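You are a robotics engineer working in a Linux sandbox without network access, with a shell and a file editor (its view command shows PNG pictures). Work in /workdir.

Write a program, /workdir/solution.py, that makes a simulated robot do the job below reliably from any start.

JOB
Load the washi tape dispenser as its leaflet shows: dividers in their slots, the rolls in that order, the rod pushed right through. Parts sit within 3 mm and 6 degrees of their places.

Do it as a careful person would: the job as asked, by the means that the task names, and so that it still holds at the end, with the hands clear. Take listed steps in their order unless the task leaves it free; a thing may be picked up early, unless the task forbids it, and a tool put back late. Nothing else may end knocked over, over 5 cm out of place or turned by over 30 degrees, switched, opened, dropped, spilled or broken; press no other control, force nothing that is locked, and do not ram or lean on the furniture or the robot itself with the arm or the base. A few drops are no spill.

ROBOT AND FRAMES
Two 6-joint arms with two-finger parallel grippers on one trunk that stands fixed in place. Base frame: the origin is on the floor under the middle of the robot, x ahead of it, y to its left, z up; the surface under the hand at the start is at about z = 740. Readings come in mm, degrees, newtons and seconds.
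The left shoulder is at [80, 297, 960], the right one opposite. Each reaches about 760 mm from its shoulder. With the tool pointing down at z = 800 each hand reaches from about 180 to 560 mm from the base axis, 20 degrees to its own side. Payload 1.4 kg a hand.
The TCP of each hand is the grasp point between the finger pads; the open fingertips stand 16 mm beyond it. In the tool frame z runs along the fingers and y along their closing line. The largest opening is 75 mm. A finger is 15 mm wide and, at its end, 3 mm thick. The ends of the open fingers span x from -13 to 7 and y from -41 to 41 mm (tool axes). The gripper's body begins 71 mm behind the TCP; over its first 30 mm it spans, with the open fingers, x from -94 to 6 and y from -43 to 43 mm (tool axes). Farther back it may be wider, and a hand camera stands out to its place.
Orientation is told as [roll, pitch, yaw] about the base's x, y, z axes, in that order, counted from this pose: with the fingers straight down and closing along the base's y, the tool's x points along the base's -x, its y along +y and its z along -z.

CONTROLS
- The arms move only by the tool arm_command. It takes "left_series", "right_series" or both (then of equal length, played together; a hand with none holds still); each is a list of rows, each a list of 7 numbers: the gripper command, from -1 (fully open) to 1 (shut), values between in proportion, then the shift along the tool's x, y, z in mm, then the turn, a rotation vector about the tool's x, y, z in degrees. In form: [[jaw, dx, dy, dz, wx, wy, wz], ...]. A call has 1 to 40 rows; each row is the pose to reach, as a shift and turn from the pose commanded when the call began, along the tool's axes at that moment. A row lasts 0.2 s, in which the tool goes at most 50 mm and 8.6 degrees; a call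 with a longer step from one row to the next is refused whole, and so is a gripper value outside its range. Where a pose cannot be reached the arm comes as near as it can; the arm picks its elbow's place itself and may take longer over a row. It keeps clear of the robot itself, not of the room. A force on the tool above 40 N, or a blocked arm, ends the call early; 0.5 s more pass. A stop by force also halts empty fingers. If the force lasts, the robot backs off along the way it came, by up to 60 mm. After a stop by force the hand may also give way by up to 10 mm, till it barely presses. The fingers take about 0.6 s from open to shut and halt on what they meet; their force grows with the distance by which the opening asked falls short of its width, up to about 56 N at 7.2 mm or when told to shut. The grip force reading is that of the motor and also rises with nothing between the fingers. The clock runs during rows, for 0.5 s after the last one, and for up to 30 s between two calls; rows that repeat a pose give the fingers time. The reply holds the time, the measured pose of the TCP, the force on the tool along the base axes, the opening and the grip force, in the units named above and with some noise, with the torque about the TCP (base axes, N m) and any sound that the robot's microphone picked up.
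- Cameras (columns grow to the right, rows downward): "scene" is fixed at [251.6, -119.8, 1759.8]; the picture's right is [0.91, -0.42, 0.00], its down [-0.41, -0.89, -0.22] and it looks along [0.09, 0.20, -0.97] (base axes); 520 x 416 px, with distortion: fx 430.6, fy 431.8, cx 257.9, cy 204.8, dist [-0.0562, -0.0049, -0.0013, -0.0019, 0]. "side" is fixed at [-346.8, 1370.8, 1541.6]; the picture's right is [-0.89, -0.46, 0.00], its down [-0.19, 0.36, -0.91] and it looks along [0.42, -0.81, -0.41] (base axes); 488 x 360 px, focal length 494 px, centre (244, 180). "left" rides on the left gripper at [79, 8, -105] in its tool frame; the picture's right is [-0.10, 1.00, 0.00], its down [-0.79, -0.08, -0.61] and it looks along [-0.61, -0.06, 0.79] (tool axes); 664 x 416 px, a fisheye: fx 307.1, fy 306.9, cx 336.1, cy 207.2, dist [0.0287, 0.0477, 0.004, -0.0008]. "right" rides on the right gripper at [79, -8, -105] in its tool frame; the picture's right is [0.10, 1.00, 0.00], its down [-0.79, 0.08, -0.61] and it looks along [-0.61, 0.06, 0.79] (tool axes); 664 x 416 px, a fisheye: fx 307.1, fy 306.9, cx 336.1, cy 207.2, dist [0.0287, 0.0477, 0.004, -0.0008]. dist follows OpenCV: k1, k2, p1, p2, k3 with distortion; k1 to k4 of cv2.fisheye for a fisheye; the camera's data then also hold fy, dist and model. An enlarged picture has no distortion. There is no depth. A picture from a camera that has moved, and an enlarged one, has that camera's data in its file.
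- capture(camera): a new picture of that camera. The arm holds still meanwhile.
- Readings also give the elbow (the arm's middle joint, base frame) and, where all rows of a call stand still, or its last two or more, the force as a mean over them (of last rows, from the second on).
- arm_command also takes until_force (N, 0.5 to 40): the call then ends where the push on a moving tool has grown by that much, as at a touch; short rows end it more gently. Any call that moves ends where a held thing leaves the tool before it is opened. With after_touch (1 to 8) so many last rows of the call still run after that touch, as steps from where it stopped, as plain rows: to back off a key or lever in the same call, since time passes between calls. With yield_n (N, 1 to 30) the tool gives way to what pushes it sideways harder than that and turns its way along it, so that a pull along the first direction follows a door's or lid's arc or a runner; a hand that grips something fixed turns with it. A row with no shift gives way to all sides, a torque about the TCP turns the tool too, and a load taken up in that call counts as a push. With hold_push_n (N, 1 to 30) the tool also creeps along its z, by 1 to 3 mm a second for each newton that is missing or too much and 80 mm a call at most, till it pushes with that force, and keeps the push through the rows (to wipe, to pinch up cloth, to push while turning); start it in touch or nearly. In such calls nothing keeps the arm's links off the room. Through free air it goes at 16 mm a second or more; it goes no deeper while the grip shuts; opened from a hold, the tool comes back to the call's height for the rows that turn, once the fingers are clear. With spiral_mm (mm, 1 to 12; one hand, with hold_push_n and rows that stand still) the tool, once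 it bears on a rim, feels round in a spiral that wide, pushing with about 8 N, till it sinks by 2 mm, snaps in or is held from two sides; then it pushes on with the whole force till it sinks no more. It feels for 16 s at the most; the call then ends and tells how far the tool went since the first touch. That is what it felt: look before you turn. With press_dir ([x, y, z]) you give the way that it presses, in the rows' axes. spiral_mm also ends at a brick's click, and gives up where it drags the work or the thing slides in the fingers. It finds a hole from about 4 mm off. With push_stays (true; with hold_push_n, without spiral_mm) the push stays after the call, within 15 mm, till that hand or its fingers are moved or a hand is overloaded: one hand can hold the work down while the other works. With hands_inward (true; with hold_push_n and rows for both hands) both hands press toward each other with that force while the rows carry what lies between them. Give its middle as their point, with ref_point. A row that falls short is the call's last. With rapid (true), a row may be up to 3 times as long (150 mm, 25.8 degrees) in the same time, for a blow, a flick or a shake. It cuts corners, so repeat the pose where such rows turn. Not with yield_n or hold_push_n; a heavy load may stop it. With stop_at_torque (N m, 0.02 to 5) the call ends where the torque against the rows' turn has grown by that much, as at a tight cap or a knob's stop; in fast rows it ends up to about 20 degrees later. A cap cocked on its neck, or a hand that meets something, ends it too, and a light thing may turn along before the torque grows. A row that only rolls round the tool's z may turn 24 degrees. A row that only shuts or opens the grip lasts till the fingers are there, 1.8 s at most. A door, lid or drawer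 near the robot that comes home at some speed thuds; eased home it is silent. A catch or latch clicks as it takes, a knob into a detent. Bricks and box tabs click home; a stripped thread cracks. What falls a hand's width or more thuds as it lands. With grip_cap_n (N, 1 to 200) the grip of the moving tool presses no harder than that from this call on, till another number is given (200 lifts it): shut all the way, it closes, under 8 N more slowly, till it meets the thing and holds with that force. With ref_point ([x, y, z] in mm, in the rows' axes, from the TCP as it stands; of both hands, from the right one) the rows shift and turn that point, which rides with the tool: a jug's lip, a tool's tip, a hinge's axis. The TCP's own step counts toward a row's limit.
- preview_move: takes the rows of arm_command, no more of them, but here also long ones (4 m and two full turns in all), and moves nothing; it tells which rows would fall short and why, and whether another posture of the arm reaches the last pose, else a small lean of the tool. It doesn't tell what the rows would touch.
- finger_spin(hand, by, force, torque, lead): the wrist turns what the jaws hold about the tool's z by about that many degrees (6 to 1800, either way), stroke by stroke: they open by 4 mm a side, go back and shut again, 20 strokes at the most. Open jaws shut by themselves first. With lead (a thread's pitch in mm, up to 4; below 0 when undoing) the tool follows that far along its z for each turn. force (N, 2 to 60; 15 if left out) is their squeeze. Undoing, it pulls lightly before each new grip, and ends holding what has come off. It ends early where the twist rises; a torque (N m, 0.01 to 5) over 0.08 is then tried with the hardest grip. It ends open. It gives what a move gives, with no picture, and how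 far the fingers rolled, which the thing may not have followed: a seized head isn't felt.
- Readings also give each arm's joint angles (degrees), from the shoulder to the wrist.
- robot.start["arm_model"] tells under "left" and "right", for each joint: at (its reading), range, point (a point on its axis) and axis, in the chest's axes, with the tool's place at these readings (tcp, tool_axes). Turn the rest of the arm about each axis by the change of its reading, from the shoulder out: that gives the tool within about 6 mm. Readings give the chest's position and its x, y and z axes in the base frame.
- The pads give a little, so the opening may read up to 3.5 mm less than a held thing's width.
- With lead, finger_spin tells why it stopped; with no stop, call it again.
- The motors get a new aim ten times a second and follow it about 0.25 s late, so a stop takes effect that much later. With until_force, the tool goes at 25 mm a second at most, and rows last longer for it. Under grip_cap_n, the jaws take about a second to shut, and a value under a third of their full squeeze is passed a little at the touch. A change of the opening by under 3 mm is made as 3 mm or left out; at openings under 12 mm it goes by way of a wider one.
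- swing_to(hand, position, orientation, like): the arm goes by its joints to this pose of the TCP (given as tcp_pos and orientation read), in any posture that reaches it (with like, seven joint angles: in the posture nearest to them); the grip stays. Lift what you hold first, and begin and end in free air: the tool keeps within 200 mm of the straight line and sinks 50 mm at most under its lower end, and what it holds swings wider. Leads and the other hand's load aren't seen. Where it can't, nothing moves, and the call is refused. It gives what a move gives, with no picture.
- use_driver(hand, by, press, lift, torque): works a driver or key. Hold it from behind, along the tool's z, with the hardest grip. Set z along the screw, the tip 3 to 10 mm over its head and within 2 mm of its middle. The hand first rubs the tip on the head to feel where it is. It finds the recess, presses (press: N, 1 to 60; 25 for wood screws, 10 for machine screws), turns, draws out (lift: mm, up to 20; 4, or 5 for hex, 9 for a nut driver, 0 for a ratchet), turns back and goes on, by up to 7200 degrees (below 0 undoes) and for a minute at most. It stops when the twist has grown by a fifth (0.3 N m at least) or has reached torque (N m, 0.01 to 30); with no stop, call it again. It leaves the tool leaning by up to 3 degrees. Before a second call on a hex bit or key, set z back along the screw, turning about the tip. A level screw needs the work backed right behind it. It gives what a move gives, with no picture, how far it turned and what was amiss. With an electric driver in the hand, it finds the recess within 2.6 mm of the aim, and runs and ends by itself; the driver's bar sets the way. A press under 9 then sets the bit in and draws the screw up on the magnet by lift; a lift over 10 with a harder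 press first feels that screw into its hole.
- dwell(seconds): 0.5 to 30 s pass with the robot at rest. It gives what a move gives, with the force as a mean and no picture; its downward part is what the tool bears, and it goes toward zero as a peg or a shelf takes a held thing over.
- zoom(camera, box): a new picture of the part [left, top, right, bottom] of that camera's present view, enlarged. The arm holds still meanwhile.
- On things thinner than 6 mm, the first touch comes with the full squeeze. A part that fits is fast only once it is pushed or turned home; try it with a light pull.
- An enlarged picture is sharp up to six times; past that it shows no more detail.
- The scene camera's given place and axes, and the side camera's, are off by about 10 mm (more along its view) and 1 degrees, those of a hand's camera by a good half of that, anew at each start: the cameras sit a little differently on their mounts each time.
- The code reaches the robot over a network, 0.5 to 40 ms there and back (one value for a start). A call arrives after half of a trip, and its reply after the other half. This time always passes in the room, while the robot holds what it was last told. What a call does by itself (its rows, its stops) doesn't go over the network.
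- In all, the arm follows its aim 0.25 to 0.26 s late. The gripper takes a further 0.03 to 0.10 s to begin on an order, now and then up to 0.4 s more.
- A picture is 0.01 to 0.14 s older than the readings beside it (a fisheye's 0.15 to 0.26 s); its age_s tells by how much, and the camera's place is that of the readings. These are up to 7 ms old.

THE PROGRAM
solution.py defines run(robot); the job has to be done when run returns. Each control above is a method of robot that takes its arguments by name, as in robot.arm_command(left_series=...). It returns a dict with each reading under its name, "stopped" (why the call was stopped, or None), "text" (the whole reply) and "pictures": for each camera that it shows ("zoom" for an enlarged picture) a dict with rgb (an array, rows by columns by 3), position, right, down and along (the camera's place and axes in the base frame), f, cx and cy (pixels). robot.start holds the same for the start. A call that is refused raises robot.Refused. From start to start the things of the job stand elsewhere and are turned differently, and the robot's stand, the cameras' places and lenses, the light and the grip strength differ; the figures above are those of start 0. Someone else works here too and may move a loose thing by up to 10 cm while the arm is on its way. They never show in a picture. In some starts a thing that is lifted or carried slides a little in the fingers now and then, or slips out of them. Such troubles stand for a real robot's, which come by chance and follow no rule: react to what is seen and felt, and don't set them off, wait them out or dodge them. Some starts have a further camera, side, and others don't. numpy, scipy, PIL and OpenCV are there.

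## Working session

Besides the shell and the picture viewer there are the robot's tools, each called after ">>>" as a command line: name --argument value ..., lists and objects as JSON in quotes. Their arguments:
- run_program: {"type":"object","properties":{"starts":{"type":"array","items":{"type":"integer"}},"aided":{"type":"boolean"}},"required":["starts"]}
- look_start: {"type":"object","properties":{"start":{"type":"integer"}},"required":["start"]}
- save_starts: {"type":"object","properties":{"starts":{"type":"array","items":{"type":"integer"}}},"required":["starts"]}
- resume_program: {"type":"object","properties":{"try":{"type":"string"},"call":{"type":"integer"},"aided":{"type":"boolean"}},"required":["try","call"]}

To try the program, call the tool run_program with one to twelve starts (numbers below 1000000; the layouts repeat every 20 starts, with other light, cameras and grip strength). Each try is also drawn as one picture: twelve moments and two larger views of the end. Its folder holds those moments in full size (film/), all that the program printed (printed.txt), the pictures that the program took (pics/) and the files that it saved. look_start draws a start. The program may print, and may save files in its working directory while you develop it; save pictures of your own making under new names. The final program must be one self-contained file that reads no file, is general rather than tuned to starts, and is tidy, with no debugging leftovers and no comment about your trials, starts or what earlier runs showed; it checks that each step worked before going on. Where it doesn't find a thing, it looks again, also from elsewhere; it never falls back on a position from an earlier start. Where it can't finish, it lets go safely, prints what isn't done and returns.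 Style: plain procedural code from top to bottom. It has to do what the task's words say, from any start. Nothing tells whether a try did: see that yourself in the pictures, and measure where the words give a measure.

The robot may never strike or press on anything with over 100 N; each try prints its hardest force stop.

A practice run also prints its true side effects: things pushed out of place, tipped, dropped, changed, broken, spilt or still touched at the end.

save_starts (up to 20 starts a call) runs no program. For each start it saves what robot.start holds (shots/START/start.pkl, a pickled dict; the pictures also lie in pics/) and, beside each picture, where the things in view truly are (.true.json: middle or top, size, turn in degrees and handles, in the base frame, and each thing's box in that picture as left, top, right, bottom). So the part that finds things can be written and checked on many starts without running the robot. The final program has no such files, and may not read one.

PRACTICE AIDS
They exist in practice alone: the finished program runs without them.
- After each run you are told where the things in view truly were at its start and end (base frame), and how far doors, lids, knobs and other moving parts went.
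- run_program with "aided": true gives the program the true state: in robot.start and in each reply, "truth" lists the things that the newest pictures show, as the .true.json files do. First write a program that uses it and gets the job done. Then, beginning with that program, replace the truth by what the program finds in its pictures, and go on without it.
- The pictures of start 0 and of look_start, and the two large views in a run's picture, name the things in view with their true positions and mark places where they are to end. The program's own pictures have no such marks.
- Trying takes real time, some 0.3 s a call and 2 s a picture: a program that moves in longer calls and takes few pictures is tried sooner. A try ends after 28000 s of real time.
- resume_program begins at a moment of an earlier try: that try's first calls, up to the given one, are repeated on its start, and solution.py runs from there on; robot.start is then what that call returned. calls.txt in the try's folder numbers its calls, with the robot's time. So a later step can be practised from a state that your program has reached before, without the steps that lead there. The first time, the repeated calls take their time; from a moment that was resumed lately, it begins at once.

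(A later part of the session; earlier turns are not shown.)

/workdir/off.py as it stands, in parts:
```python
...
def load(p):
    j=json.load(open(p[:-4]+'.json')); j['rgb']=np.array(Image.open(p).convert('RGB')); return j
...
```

```bash
cd /workdir; ls shots/0 shots/0/pics; python3 - <<'E'
import json
j=json.load(open('/workdir/shots/0/pics/000_left.true.json')); print(json.dumps(j)[:900])
E
python3 - <<'E'
import cv2,numpy as np
ims=[cv2.resize(cv2.imread(f'/workdir/shots/{s}/pics/000_{h}.png'),None,fx=.6,fy=.6,interpolation=cv2.INTER_AREA) for s in range(20) for h in (['left','right'][s%2],)]
cv2.imwrite('/workdir/v/a.png',np.vstack([np.hstack(ims[i:i+5]) for i in range(0,20,5)]))
E
```

```text
shots/0:
pics
start.pkl

shots/0/pics:
000_left.json
000_left.png
000_left.true.json
000_right.json
000_right.png
000_right.true.json
000_scene.json
000_scene.png
000_scene.true.json
000_side.json
000_side.png
000_side.true.json
{"time_s": 0.0, "things": [{"name": "wooden divider", "centre": [384.0, -154.0, 772.0], "size": [4.0, 56.0, 48.0], "yaw": -90.0, "tilt": 0, "foot_top_z": [748.0, 796.0], "box": [51, 130, 92, 179]}, {"name": "wooden divider", "centre": [384.0, -194.0, 772.0], "size": [4.0, 56.0, 48.0], "yaw": -90.0, "tilt": 0, "foot_top_z": [748.0, 796.0], "box": [34, 134, 68, 182]}, {"name": "wooden divider", "centre": [384.0, -234.0, 772.0], "size": [4.0, 56.0, 48.0], "yaw": -90.0, "tilt": 0, "foot_top_z": [748.0, 796.0], "box": [19, 138, 51, 184]}, {"name": "pink washi roll", "centre": [354.0, 242.0, 771.0], "size": [46.0, 46.0, 20.0], "yaw": 0.0, "tilt": 90, "foot_top_z": [748.0, 794.0], "box": [316, 81, 336, 122]}, {"name": "yellow washi roll", "centre": [354.0, 346.0, 771.0], "size": [46.0, 46.0, 20.0], "yaw": 0.0, "tilt": 90, "foot_top_z": [748.0, 794.0], "box":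 [403, 77, 431, 119]}, {"name": "gree
```

View /workdir/v/a.png

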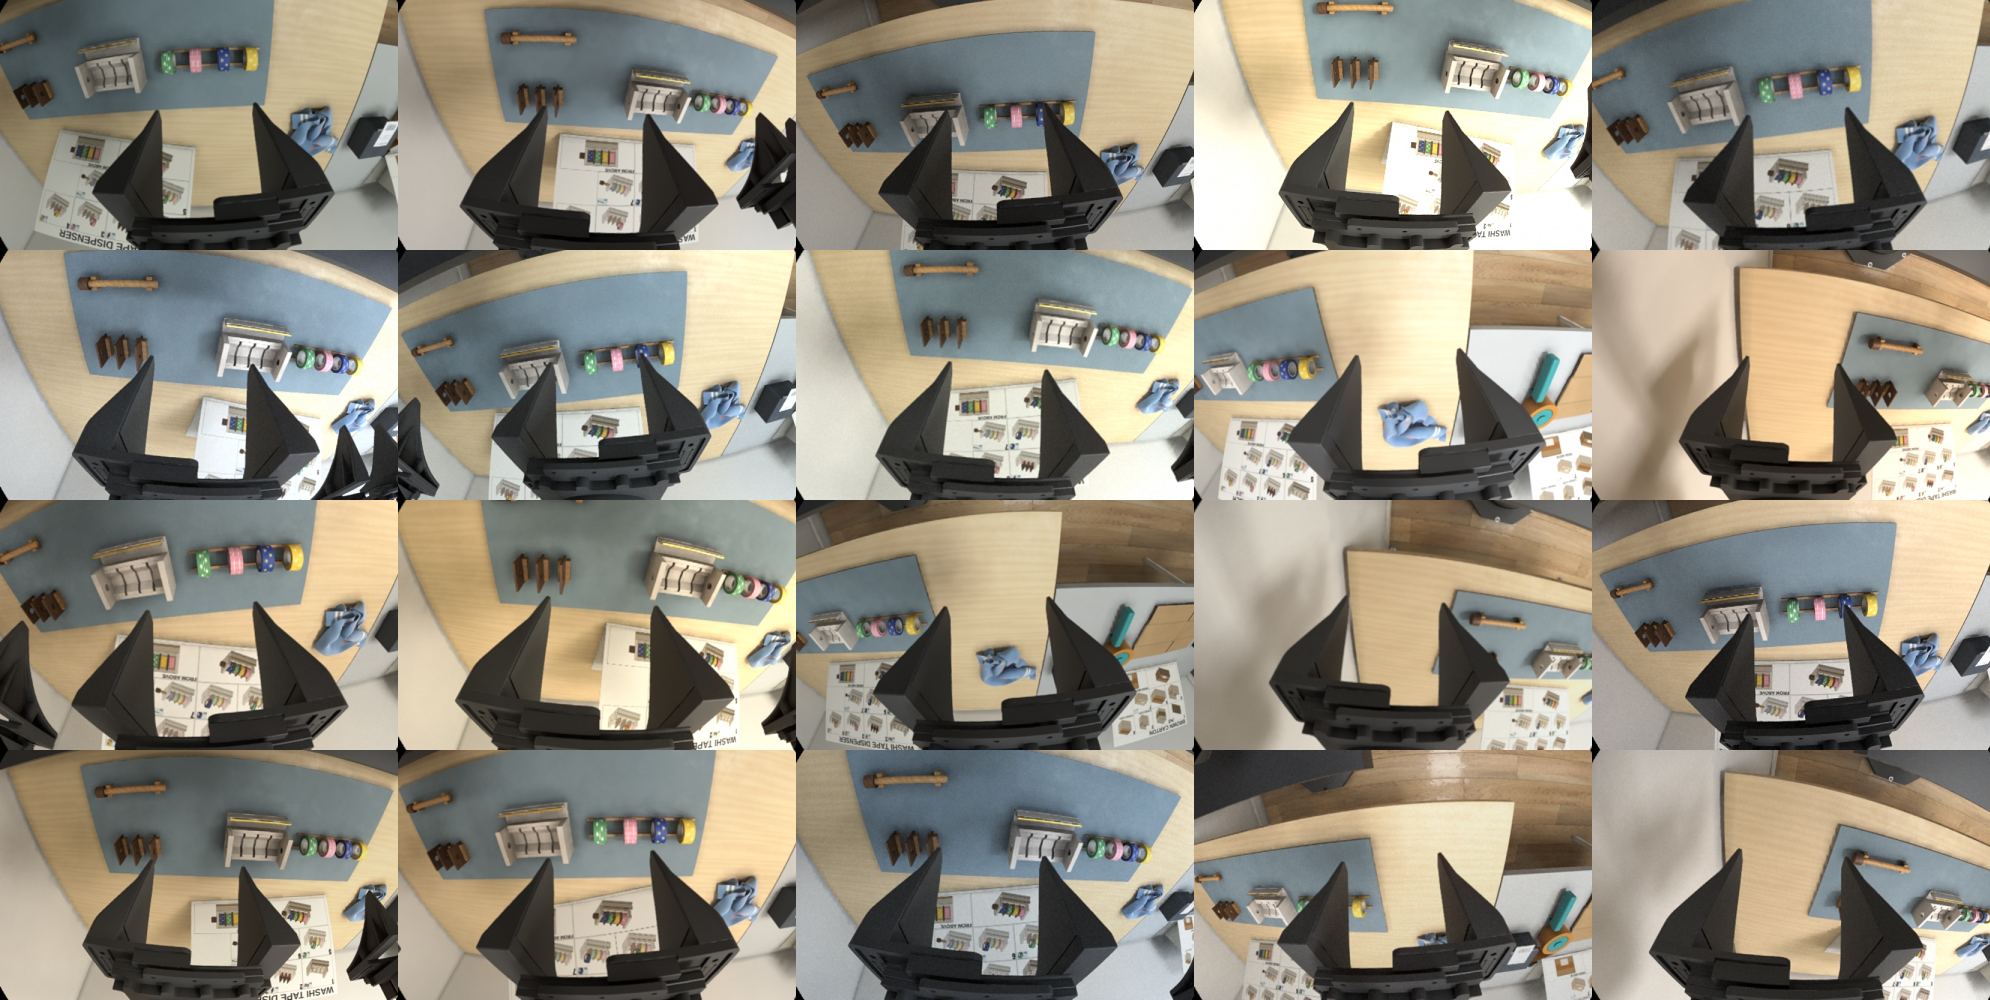

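```bash
cd /workdir; cat > t4.py <<'E'
import json,cv2,numpy as np
from PIL import Image
def hsv(rgb): return cv2.cvtColor((rgb/255).astype(np.float32),cv2.COLOR_RGB2HSV)
C={'pink':(300,375,.15),'yellow':(38,70,.45),'green':(90,175,.25),'blue':(212,270,.42),'divider':(0,40,.25),'board':(140,240,.04),'dispenser':(0,360,-1)}
for wb in (0,1):
  R={k:[] for k in C}; G=[]
  for s in range(20):
    for h in ('left','right'):
        rgb=np.array(Image.open(f'shots/{s}/pics/000_{h}.png').convert('RGB')).astype(float)
        a=rgb[370:405,240:430].reshape(-1,3); a=a[a.sum(1)<np.percentile(a.sum(1),70)].mean(0); G.append(a/a[1])
        if wb: rgb=rgb*a.mean()/a
        H=hsv(cv2.GaussianBlur(rgb,(0,0),.7))
        for t in json.load(open(f'shots/{s}/pics/000_{h}.true.json'))['things']:
            for k,(lo,hi,sm) in C.items():
                if k in t['name'] and 'leaflet' not in t['name']:
                    l,u,r,b=[max(0,x) for x in t['box']]; P=H[u:b,l:r].reshape(-1,3)
                    m=((P[:,0]-lo)%360<hi-lo)&(P[:,1]>sm)&(P[:,2]>.1)
                    if k=='dispenser': m=(P[:,2]>.3)&((P[:,0]<80)|(P[:,0]>300))
                    if m.sum()>40: R[k].append([np.median((P[m,0]-lo)%360+lo if k!='dispenser' else (P[m,0]+60)%360-60),np.median(P[m,1]),np.median(P[m,2])])
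  print('wb',wb,np.percentile(G,[0,50,100],axis=0).round(2).tolist())
  for k in C: a=np.array(R[k]); print('  ',k,len(a),*[np.percentile(a[:,i],[0,10,50,90,100]).round(2).tolist() for i in range(3)])
E
python3 t4.py
```

```text
Traceback (most recent call last):
  File "/workdir/t4.py", line 16, in <module>
    l,u,r,b=[max(0,x) for x in t['box']]; P=H[u:b,l:r].reshape(-1,3)
                               ~^^^^^^^
KeyError: 'box'
```

```bash
cd /workdir && ls && wc -l src/* exp.py dbg.py && cat src/10_geometry.py src/20_fit.py
```

```text
base.py
calib.py
calib2.py
calib3.py
dbg.py
exp.py
exp2.py
grid.py
kin.py
lg
mk.sh
mont.py
off.py
pics
runs
shots
sm
solution.py
src
start0
t1.py
t2.py
t3.py
t4.py
v
vis0.py
  195 src/10_geometry.py
  182 src/20_fit.py
  140 src/30_arm.py
  367 src/50_parts.py
   30 exp.py
   33 dbg.py
  947 total
"""Load the washi tape dispenser: dividers, rolls in the leaflet's order, then the rod.

The arm's readings are too coarse for the fits, so each part is steered by the hand
cameras: edge models of the dispenser, the parts and the fingers are fitted to
enlarged pictures. Lengths are in mm, angles in degrees, poses are 4 x 4 matrices.
"""
import cv2
import numpy as np
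from numpy.linalg import inv, norm
from scipy.spatial import ConvexHull
from scipy.spatial.transform import Rotation

HANDS = ("left", "right")
OTHER = {"left": "right", "right": "left"}
TOOL_DOWN = np.diag([-1.0, 1.0, -1.0])
BOARD_Z = 748.0

# The dispenser's frame lies on the board under the middle of the trough,
# x away from the cutter, y along the rod towards the blind hole.
PITCH = 28.65
AXIS_Z = 37.4
WALL_Y = 64.9
WALL_TOP = 56.0
SLOT_TOP = 26.0
SLOT_FLOOR = 8.0
ROD_LENGTH = 125.0


class Trouble(Exception):
    """A step that could not be done."""


# ---------------------------------------------------------------- poses

def rotation(vector):
    return Rotation.from_rotvec(np.array(vector, float), degrees=True).as_matrix()


def rotvec(matrix):
    return Rotation.from_matrix(matrix).as_rotvec(degrees=True)


def frame(place=(0, 0, 0), axes=np.eye(3)):
    pose = np.eye(4)
    pose[:3, :3], pose[:3, 3] = axes, place
    return pose


def step(x=0.0, y=0.0, z=0.0, rx=0.0, ry=0.0, rz=0.0):
    return frame((x, y, z), rotation((rx, ry, rz)))


def twist(pose):
    """Shift and rotation vector of a pose: the inverse of step."""
    return np.r_[pose[:3, 3], rotvec(pose[:3, :3])]


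def apply(pose, points):
    return np.asarray(points, float) @ pose[:3, :3].T + pose[:3, 3]


def shifted(pose, shift):
    return frame(pose[:3, 3] + shift, pose[:3, :3])


def tool_axes(yaw=0.0, lean_x=0.0, lean_y=0.0):
    """Fingers down, turned by yaw, then leaning to point towards +y and +x."""
    return rotation((0, -lean_x, 0)) @ rotation((lean_y, 0, 0)) @ rotation((0, 0, yaw)) @ TOOL_DOWN


# ---------------------------------------------------------------- edge models

def new_shape():
    """Edge points with their directions, convex solids, and cylinders about y."""
    return {"points": np.zeros((0, 3)), "ways": np.zeros((0, 3)), "solids": [], "drums": []}


def line_points(a, b, spacing):
    a, b = np.array(a, float), np.array(b, float)
    length = norm(b - a)
    count = max(2, int(length / spacing))
    along = np.linspace(0.9, length - 0.9, count) / length
    return a + along[:, None] * (b - a), np.tile((b - a) / length, (count, 1))


def add_edges(shape, points, ways):
    shape["points"] = np.vstack([shape["points"], points])
    shape["ways"] = np.vstack([shape["ways"], ways])


def add_path(shape, corners, spacing=2.5):
    for a, b in zip(corners, corners[1:]):
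        add_edges(shape, *line_points(a, b, spacing))


def add_solid(shape, corners):
    planes = np.unique(ConvexHull(np.array(corners, float)).equations.round(4), axis=0)
    shape["solids"].append(planes + [0, 0, 0, 0.3])


def box_corners(xs, ys, zs):
    return [(x, y, z) for x in xs for y in ys for z in zs]


def add_box(shape, xs, ys, zs, spacing=2.5, underside=True):
    for x, y in zip(np.repeat(xs, 2), np.tile(ys, 2)):
        add_path(shape, [(x, y, zs[0]), (x, y, zs[1])], spacing)
    for z in zs if underside else zs[1:]:
        add_path(shape, [(xs[i], ys[j], z) for i, j in ((0, 0), (0, 1), (1, 1), (1, 0), (0, 0))], spacing)
    add_solid(shape, box_corners(xs, ys, zs))


def circle(radius, y, count, z=0.0):
    angles = np.arange(count) * 2 * np.pi / count
    return np.c_[radius * np.cos(angles), np.full(count, y), z + radius * np.sin(angles)]


def add_ring(shape, radius, y, count, z=0.0):
    add_edges(shape, circle(radius, y, count, z), np.cross(circle(1.0, 0.0, count), (0, 1, 0)))


def add_drum(shape, radius, y0, y1):
    shape["drums"].append((radius, y0, y1))
    add_solid(shape, np.vstack([circle(radius, y0, 20), circle(radius, y1, 20)]))


def dispenser_shape():
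    shape = new_shape()
    add_box(shape, (-63.8, 35.7), (-64.8, 64.8), (0, 7.2), 4)
    add_box(shape, (-62.7, -55.9), (-62.6, 62.6), (7.2, 29.9), 4, False)
    add_box(shape, (-61.1, -57.4), (-62.6, 62.6), (29.9, 34), 4, False)
    add_solid(shape, box_corners((-12, 12), (-55, 55), (0, 14.1)))
    profile = [(0, 14.15), (10.1, 14.15), (22, SLOT_TOP), (28.35, SLOT_TOP)]
    beds = np.array([-55, -PITCH - 2.35, 2.35 - PITCH, -2.35, 2.35, PITCH - 2.35, PITCH + 2.35, 55]).reshape(4, 2)
    for side in (-1, 1):
        add_box(shape, (-35.7, 35.7), (side * 55.1, side * 64.8), (7.2, 55.75), 2.5, False)
        add_solid(shape, box_corners((side * 28.35, side * 35.7), (-55, 55), (0, SLOT_TOP)))
        add_path(shape, [(side * 35.7, y, SLOT_TOP) for y in (-55, 55)], 4)
        for bed in beds:
            add_solid(shape, [(side * x, y, h) for x, z in profile[1:] for h in (0, z) for y in bed])
            for x, z in profile[1:3]:
                add_path(shape, [(side * x, y, z) for y in bed], 5)
        for y in beds.ravel()[1:-1]:
            add_path(shape, [(side * x, y, z) for x, z in profile])
    for y in (-64.8, -55.1, 55.1):
        add_ring(shape, 6.4, y, 20, AXIS_Z)
    return shape


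def divider_shape():
    """The frame lies in the middle of the lower edge; the hole is nearer to the top."""
    shape = new_shape()
    add_box(shape, (-27.85, 27.85), (-1.88, 1.88), (0.15, 47.85), 1.3)
    for y in (-1.9, 1.9):
        add_ring(shape, 6.9, y, 24, 29.1)
    return shape


def roll_shape():
    shape = new_shape()
    add_drum(shape, 23, -10, 10)
    for y in (-10, 10):
        add_ring(shape, 23, y, 80)
        add_ring(shape, 16.5, y, 30)
    return shape


def rod_shape():
    """The frame lies where the shaft leaves the knob, y towards the tip."""
    shape = new_shape()
    add_drum(shape, 5.95, 0, 122)
    add_drum(shape, 11.8, -18.5, 0)
    for radius, y, count in ((11.7, 0, 32), (11.2, -19.3, 32), (5.95, 0.1, 12), (3.95, 125, 20)):
        add_ring(shape, radius, y, count)
    return shape


def hand_shape(width):
    """The fingers' outline as their own camera sees it, and the gripper's bulk."""
    shape = new_shape()
    for side in (-1, 1):
        outline = [(-63.2, 2.5, -50), (-8.3, 0, 16), (6, 0, 16), (6, 2.8, 16), (6, 7.45, -11.4), (6, 17.1, -35)]
        outline = [(x, side * (width / 2 + y), z) for x, y, z in outline]
        add_path(shape, outline, 1.5)
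        for near, far in (((17, -9, 4), (-12, -33, 8.5)), ((-12, -33, 8.5), (-71, -82, 33))):
            add_solid(shape, [(x, side * (width / 2 + y), z) for z, back, thick in (near, far)
                              for x in (7, back) for y in (-0.8, thick)])
    add_solid(shape, box_corners((-94, 8), (-55, 55), (-110, -69)))
    add_solid(shape, box_corners((-76, -12), (-32, 32), (-200, -110)))
    return shape


DISPENSER, DIVIDER, ROLL, ROD = dispenser_shape(), divider_shape(), roll_shape(), rod_shape()


# ---------------------------------------------------------------- fitting models to pictures

def camera_pose(picture):
    axes = np.column_stack([picture["right"], picture["down"], picture["along"]])
    return frame(picture["position"], Rotation.from_matrix(axes).as_matrix())


def project(lens, points):
    """Pixels of points given in the camera's frame; enlarged pictures have no distortion."""
    flat = points[..., :2] / np.maximum(points[..., 2:], 1.0)
    if lens.get("model") == "fisheye":
        radius = np.maximum(norm(flat, axis=-1, keepdims=True), 1e-9)
        angle = np.arctan(radius)
        flat = flat / radius * angle * (1 + sum(k * angle ** (2 * i + 2) for i, k in enumerate(lens["dist"])))
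    return flat * (lens["f"], lens.get("fy", lens["f"])) + (lens["cx"], lens["cy"])


def make_view(picture, pose):
    """A picture prepared for edge fitting, taken by a camera at the given pose."""
    image = cv2.GaussianBlur(16 * np.sqrt(picture["rgb"].astype(np.float32) + 4), (0, 0), 0.9)
    grain = np.median(norm(cv2.Sobel(image, -1, 1, 0), axis=2)) / 8
    small = cv2.resize(image, None, fx=0.5, fy=0.5, interpolation=cv2.INTER_AREA)
    gx, gy = cv2.Sobel(small, -1, 1, 0) / 8, cv2.Sobel(small, -1, 0, 1) / 8
    angles = np.arange(8) * np.pi / 8
    slopes = [norm(gx * np.cos(a) + gy * np.sin(a), axis=2).astype(np.float32) for a in angles]
    maps = []
    for k in range(8):
        edge = np.clip((slopes[k] - 2.5 * slopes[k - 4] - grain) / 9, 0, 1).astype(np.float32)
        maps.append(cv2.GaussianBlur(cv2.dilate(edge, np.ones((2, 2))), (0, 0), 1.0)[::2, ::2])
    return {"lens": picture, "pose": pose, "image": image, "least": max(1.6, 3 * grain), "maps": np.array(maps)}


def hidden(shape, pose, eye, points):
    """Which points lie behind or within the shape's solids, seen from the eye."""
    eye, points = apply(inv(pose), eye), apply(inv(pose), points)
    covered = np.zeros(len(points), bool)
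    for planes in shape["solids"]:
        rate = (points - eye) @ planes[:, :3].T
        rate[rate == 0] = 1e-12
        cross = -(planes[:, :3] @ eye + planes[:, 3]) / rate
        covered |= np.where(rate < 0, cross, 0).max(1) < np.where(rate > 0, cross, 1).min(1).clip(max=1)
    return covered


def visible_edges(view, shape, pose, screens):
    """The shape's edge points, with their directions, that the view should show."""
    eye = view["pose"][:3, 3]
    points, ways = [shape["points"]], [shape["ways"]]
    x, _, z = apply(inv(pose), eye)
    for radius, y0, y1 in shape["drums"]:
        if np.hypot(x, z) > radius:
            for angle in np.arctan2(z, x) + np.array([-1, 1]) * np.arccos(radius / np.hypot(x, z)):
                ends = [(radius * np.cos(angle), y, radius * np.sin(angle)) for y in (y0, y1)]
                for kept, new in zip((points, ways), line_points(*ends, 1.5)):
                    kept.append(new)
    points, ways = np.vstack(points), np.vstack(ways)
    placed = apply(pose, points)
    seen = ~hidden(shape, pose, eye, placed) if shape.get("opaque", True) else np.ones(len(points), bool)
    for other, other_pose in screens:
        seen &= ~hidden(other, other_pose, eye, placed)
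    local = apply(inv(view["pose"]), placed)
    pixels = project(view["lens"], local)
    seen &= (local[:, 2] > 20) & (pixels > 4).all(1) & (pixels < np.array(view["image"].shape[1::-1]) - 5).all(1)
    return points[seen], ways[seen]


def edge_pixels(view, pose, points, ways):
    """Pixels of edge points and the edges' normals in the picture."""
    to_camera = inv(view["pose"]) @ pose
    pixels = project(view["lens"], apply(to_camera, points))
    along = project(view["lens"], apply(to_camera, points + 0.1 * ways)) - pixels
    return pixels, along[:, ::-1] * (1, -1) / np.maximum(norm(along, axis=1, keepdims=True), 1e-9)


def nearest_edges(view, pixels, normals, reach):
    """How far along each normal the likeliest edge lies, and how strong it is (0 to 1)."""
    offsets = np.arange(-int(reach) - 3, int(reach) + 4, dtype=float)
    lines = []
    for aside in (-2, 0, 2):
        at = pixels[:, None] + offsets[:, None] * normals[:, None] + aside * normals[:, None, ::-1] * (1, -1)
        lines.append(cv2.remap(view["image"], at.astype(np.float32), None, cv2.INTER_LINEAR,
                               borderMode=cv2.BORDER_REPLICATE))
    profile = sum(lines) / 3
    slope = norm(profile[:, 2:] - profile[:, :-2], axis=2) / 2
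    slope -= 0.5 * norm(lines[2] - lines[0], axis=2)[:, 1:-1] / 4
    before, here, after = slope[:, :-2], slope[:, 1:-1], slope[:, 2:]
    places = offsets[2:-2] + np.clip((after - before) / (2 * (2 * here - before - after) + 1e-6), -0.5, 0.5)
    strength = np.where((here > before) & (here >= after) & (here > view["least"]), np.sqrt(np.clip(here / 14, 0, 1)), 0)
    best = (strength * np.exp(-(places / reach) ** 2)).argmax(1)
    rows = np.arange(len(best))
    return places[rows, best], strength[rows, best]


def relative_poses(sightings):
    return [inv(view["pose"]) @ pose for view, _, pose, _ in sightings]


def adjust(scene, state, spread, reaches=(10, 7, 5, 3, 2)):
    """Draw models onto the nearest edges in the pictures.

    scene(state) lists the sightings as (view, shape, pose, screens). The state is
    expected within spread of zero. Gives it, and each sighting's met and shown edges.
    """
    weights = 1 / np.array(spread, float) ** 2
    here = relative_poses(scene(state))
    nudged = [relative_poses(scene(state + nudge)) for nudge in 0.01 * np.eye(len(state))]
    follows = [np.transpose([twist(inv(pose) @ moved[k]) / 0.01 for moved in nudged]) for k, pose in enumerate(here)]
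    counts = np.zeros((len(here), 2))
    for reach in reaches:
        matches = {}
        for k, (view, shape, pose, screens) in enumerate(scene(state)):
            points, ways = visible_edges(view, shape, pose, screens)
            if len(points) >= 12:
                pixels, normals = edge_pixels(view, pose, points, ways)
                offset, strength = nearest_edges(view, pixels, normals, reach)
                matches[k] = (view["lens"], points, normals, pixels + offset[:, None] * normals, strength)
        for _ in range(3):
            stiffness, pull, counts = np.diag(weights), -weights * state, np.zeros_like(counts)
            to_camera = relative_poses(scene(state))
            for k, (lens, points, normals, found, strength) in matches.items():
                local = apply(to_camera[k], points)
                miss = ((found - project(lens, local)) * normals).sum(1)
                slope = np.c_[normals, -(normals * local[:, :2]).sum(1) / local[:, 2]]
                slope = slope * lens["f"] / local[:, 2:] @ to_camera[k][:3, :3]
                jacobian = np.c_[slope, np.radians(np.cross(points, slope))] @ follows[k]
                trust = 0.3 * strength / (1 + (miss / (0.4 * reach)) ** 2) ** 2
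                stiffness += jacobian.T @ (trust[:, None] * jacobian)
                pull += jacobian.T @ (trust * miss)
                counts[k] = (strength * np.exp(-(miss / 1.5) ** 2)).sum(), len(points)
            state = state + np.linalg.solve(stiffness, pull)
    return state, counts


def share_of(counts):
    met, shown = np.sum(counts, axis=0)
    return met / (shown + 15)


def refine(views, shape, pose, guess, spread, screens):
    """Fit one model, starting at a pose. Gives its pose and the share of its edges that are met."""
    state, counts = adjust(lambda state: [(view, shape, guess @ step(*state), screens) for view in views],
                           twist(inv(guess) @ pose), spread)
    return guess @ step(*state), share_of(counts)


def best_shift(view, shape, pose, screens, span):
    """Slide the model across the picture by up to span mm. Gives the match and the pose."""
    points, ways = visible_edges(view, shape, pose, screens)
    if len(points) < 12:
        return 0.0, pose
    thin = len(points) // 250 + 1
    points, ways = points[::thin], ways[::thin]
    pixels, normals = edge_pixels(view, pose, points, ways)
    sight = apply(inv(view["pose"]) @ pose, points).mean(0)
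    cell = 4 * sight[2] / view["lens"]["f"]
    cells = int(min(60, np.ceil(span / cell)))
    maps = np.pad(view["maps"], ((0, 0), (cells, cells + 1), (cells, cells + 1)))
    bins = np.round(np.arctan2(normals[:, 1], normals[:, 0]) * 8 / np.pi).astype(int) % 8
    total = np.zeros((2 * cells + 1, 2 * cells + 1), np.float32)
    for k, (u, v) in zip(bins, np.round(pixels / 4).astype(int)):
        total += maps[k, v:v + 2 * cells + 1, u:u + 2 * cells + 1]
    v, u = np.unravel_index(total.argmax(), total.shape)
    aim = sight + cell * np.array([u - cells, v - cells, 0])
    swing = step(0, 0, 0, *np.degrees(np.cross(sight, aim) / norm(sight) / norm(aim)))
    return total.max() / (len(points) + 15 / thin), view["pose"] @ swing @ inv(view["pose"]) @ pose


def locate(views, shape, guess, spread, screens, trials, span, keep=4):
    """Slide each trial pose over the first view, refine the best ones, and give the winner."""
    slid = sorted((best_shift(views[0], shape, trial, screens, span) for trial in trials), key=lambda s: -s[0])
    starts = [guess] + [pose for _, pose in slid[:keep]]
    return max((refine(views, shape, pose, guess, spread, screens) for pose in starts), key=lambda fit: fit[1])


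def swings(view, pose, turns, scales):
    """Trial poses: turned about the line of sight and moved along it."""
    eye = view["pose"][:3, 3]
    sight = pose[:3, 3] - eye
    return [frame(eye + scale * sight, rotation(turn * sight / norm(sight)) @ pose[:3, :3])
            for turn in turns for scale in scales]
```

```bash
cd /workdir && cat src/30_arm.py
```

```text
# ---------------------------------------------------------------- the arms

JOINTS = [0, 1, 3, 4, 5, 6]


def new_rig(robot):
    """All that the program knows while it runs."""
    rig = {"robot": robot, "readings": dict(robot.start), "arms": robot.start["arm_model"],
           "dispenser": None, "seated": []}
    for hand in HANDS:
        lens = robot.start["pictures"][hand]
        rig[hand] = {"lens": lens, "mount": inv(read_pose(rig, hand)) @ camera_pose(lens), "jaw": -1.0,
                     "error": np.zeros(6), "held": None}
    return rig


def call(rig, control, **arguments):
    reply = getattr(rig["robot"], control)(**arguments)
    rig["readings"].update(reply)
    return reply


def reading(rig, hand, name):
    return np.array(rig["readings"][hand + "_" + name], float)


def read_pose(rig, hand):
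    axes = Rotation.from_euler("xyz", reading(rig, hand, "orientation"), degrees=True).as_matrix()
    return frame(reading(rig, hand, "tcp_pos"), axes @ TOOL_DOWN)


def tool_pose(rig, hand):
    """Where the tool truly is: the reading, corrected by what the camera last saw."""
    read, error = read_pose(rig, hand), rig[hand]["error"]
    return frame(read[:3, 3] + error[:3], rotation(error[3:]) @ read[:3, :3])


def gap(goal, pose):
    """Shift and turn from a pose to a goal, along the base axes."""
    return np.r_[goal[:3, 3] - pose[:3, 3], rotvec(goal[:3, :3] @ pose[:3, :3].T)]


def kinematics(rig, hand, angles):
    """The tool's pose at these joint angles, and its Jacobian (per degree)."""
    model = rig["arms"][hand]
    chain, axes, points = frame(rig["readings"]["chest position"]), [], []
    for joint, angle in zip(JOINTS, angles):
        axis, point = np.array(model["axis"][joint]), np.array(model["point"][joint])
        axes.append(chain[:3, :3] @ axis)
        points.append(apply(chain, point))
        turn = rotation(axis * (angle - model["at"][joint]))
        chain = chain @ frame(point - turn @ point, turn)
    pose = chain @ frame(model["tcp"], np.array(model["tool_axes"]).T)
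    return pose, np.vstack([np.radians(np.cross(axes, pose[:3, 3] - np.array(points))).T, np.transpose(axes)])


def leeway(rig, hand, goal):
    """Degrees that the tightest joint has left at this pose; below 0 where it can't be reached."""
    error = rig[hand]["error"]
    goal = frame(goal[:3, 3] - error[:3], rotation(-error[3:]) @ goal[:3, :3])
    low, high = np.array(rig["arms"][hand]["range"])[JOINTS].T
    angles, scale = np.array([20.0, 35, 85, 50, 90, 0]), np.array([1, 1, 1, 3, 3, 3])
    for _ in range(30):
        pose, jacobian = kinematics(rig, hand, angles)
        miss, jacobian = gap(goal, pose) * scale, jacobian * scale[:, None]
        if norm(miss) < 0.5:
            return min((angles - low).min(), (high - angles).min(), (angles[2] - 20) / 2)
        change = np.linalg.solve(jacobian.T @ jacobian + 0.02 * np.eye(6), jacobian.T @ miss)
        angles = angles + change * min(1, 25 / np.abs(change).max())
    return -10 - norm(miss)


def play(rig, hand, changes, **options):
    """Run rows given as shifts and turns along the base axes."""
    axes = read_pose(rig, hand)[:3, :3]
    rows = [[rig[hand]["jaw"], *map(float, np.r_[change[:3] @ axes, change[3:] @ axes])] for change in changes]
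    return call(rig, "arm_command", **{hand + "_series": rows}, **options)


def move(rig, hand, goal, pace=30.0, **options):
    """Go straight to a pose, by at most pace mm a row."""
    change = gap(goal, tool_pose(rig, hand))
    count = int(min(38, max(1, np.ceil(norm(change[:3]) / pace), np.ceil(norm(change[3:]) / 7))))
    return play(rig, hand, [change * min(1, (i + 1) / count) for i in range(count + 1)], **options)


def set_jaws(rig, hand, width, **options):
    rig[hand]["jaw"] = float(np.clip(1 - width / 37.5, -1, 1))
    return play(rig, hand, [np.zeros(6)] * 3, **options)


# ---------------------------------------------------------------- looking with a hand

def hand_screens(rig):
    """The hands, as things that hide others."""
    return [(hand_shape(float(reading(rig, hand, "width"))), tool_pose(rig, hand)) for hand in HANDS]


def look(rig, hand, points, margin=12):
    """An enlarged picture from a hand's camera that holds these points."""
    pose, lens = tool_pose(rig, hand) @ rig[hand]["mount"], rig[hand]["lens"]
    size = np.array(lens["rgb"].shape[1::-1])
    pixels = np.clip(project(lens, apply(inv(pose), points)), 0, size)
    half = np.clip(np.ptp(pixels, axis=0).max() / 2 + margin, 50, size.min() / 2 - 1)
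    middle = np.clip((pixels.min(0) + pixels.max(0)) / 2, half, size - half)
    box = [int(edge) for edge in (*(middle - half), *(middle + half))]
    return make_view(rig["robot"].zoom(camera=hand, box=box)["pictures"]["zoom"], pose)


def calibrate_mount(rig, hand):
    """Find where the camera sits on the hand from the outline of the open fingers."""
    tool = tool_pose(rig, hand)
    fingers = dict(hand_shape(float(reading(rig, hand, "width"))), opaque=False)
    view = look(rig, hand, apply(tool, box_corners([5], (-50, 50), (16, -30))), 20)
    trials = swings(view, tool, [0], np.arange(0.88, 1.13, 0.02))
    found, share = locate([view], fingers, tool, (8, 8, 8, 0.5, 0.5, 0.5), [], trials, 16)
    if share > 0.55:
        rig[hand]["mount"] = inv(found) @ view["pose"]
    return share


def dispenser_points(rig):
    return apply(rig["dispenser"], box_corners((-50, 36), (-65, 65), (10, WALL_TOP)))


def find_dispenser(view, guess, screens, span):
    wide = span > 10
    trials = swings(view, guess, range(-8, 9, 2) if wide else (-1.5, 0, 1.5), np.arange(-2, 3) * (0.04 if wide else 0.01) + 1)
    return locate([view], DISPENSER, guess, (20, 20, 20, 6, 6, 6), screens, trials, span, 4 if wide else 2)


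def sight_dispenser(rig, hand, view, screens, span):
    """Fit the dispenser in a hand's view, and correct that hand's pose and the view's by it."""
    known = rig["dispenser"]
    found, share = find_dispenser(view, known, screens, span)
    if share > 0.35:
        log("   moved", hand, twist(inv(known) @ found).round(1)) if norm(found[:3, 3] - known[:3, 3]) > 1.5 else 0  #dev
        view["pose"] = known @ inv(found) @ view["pose"]
        rig[hand]["error"] = gap(view["pose"] @ inv(rig[hand]["mount"]), read_pose(rig, hand))
    return share
```

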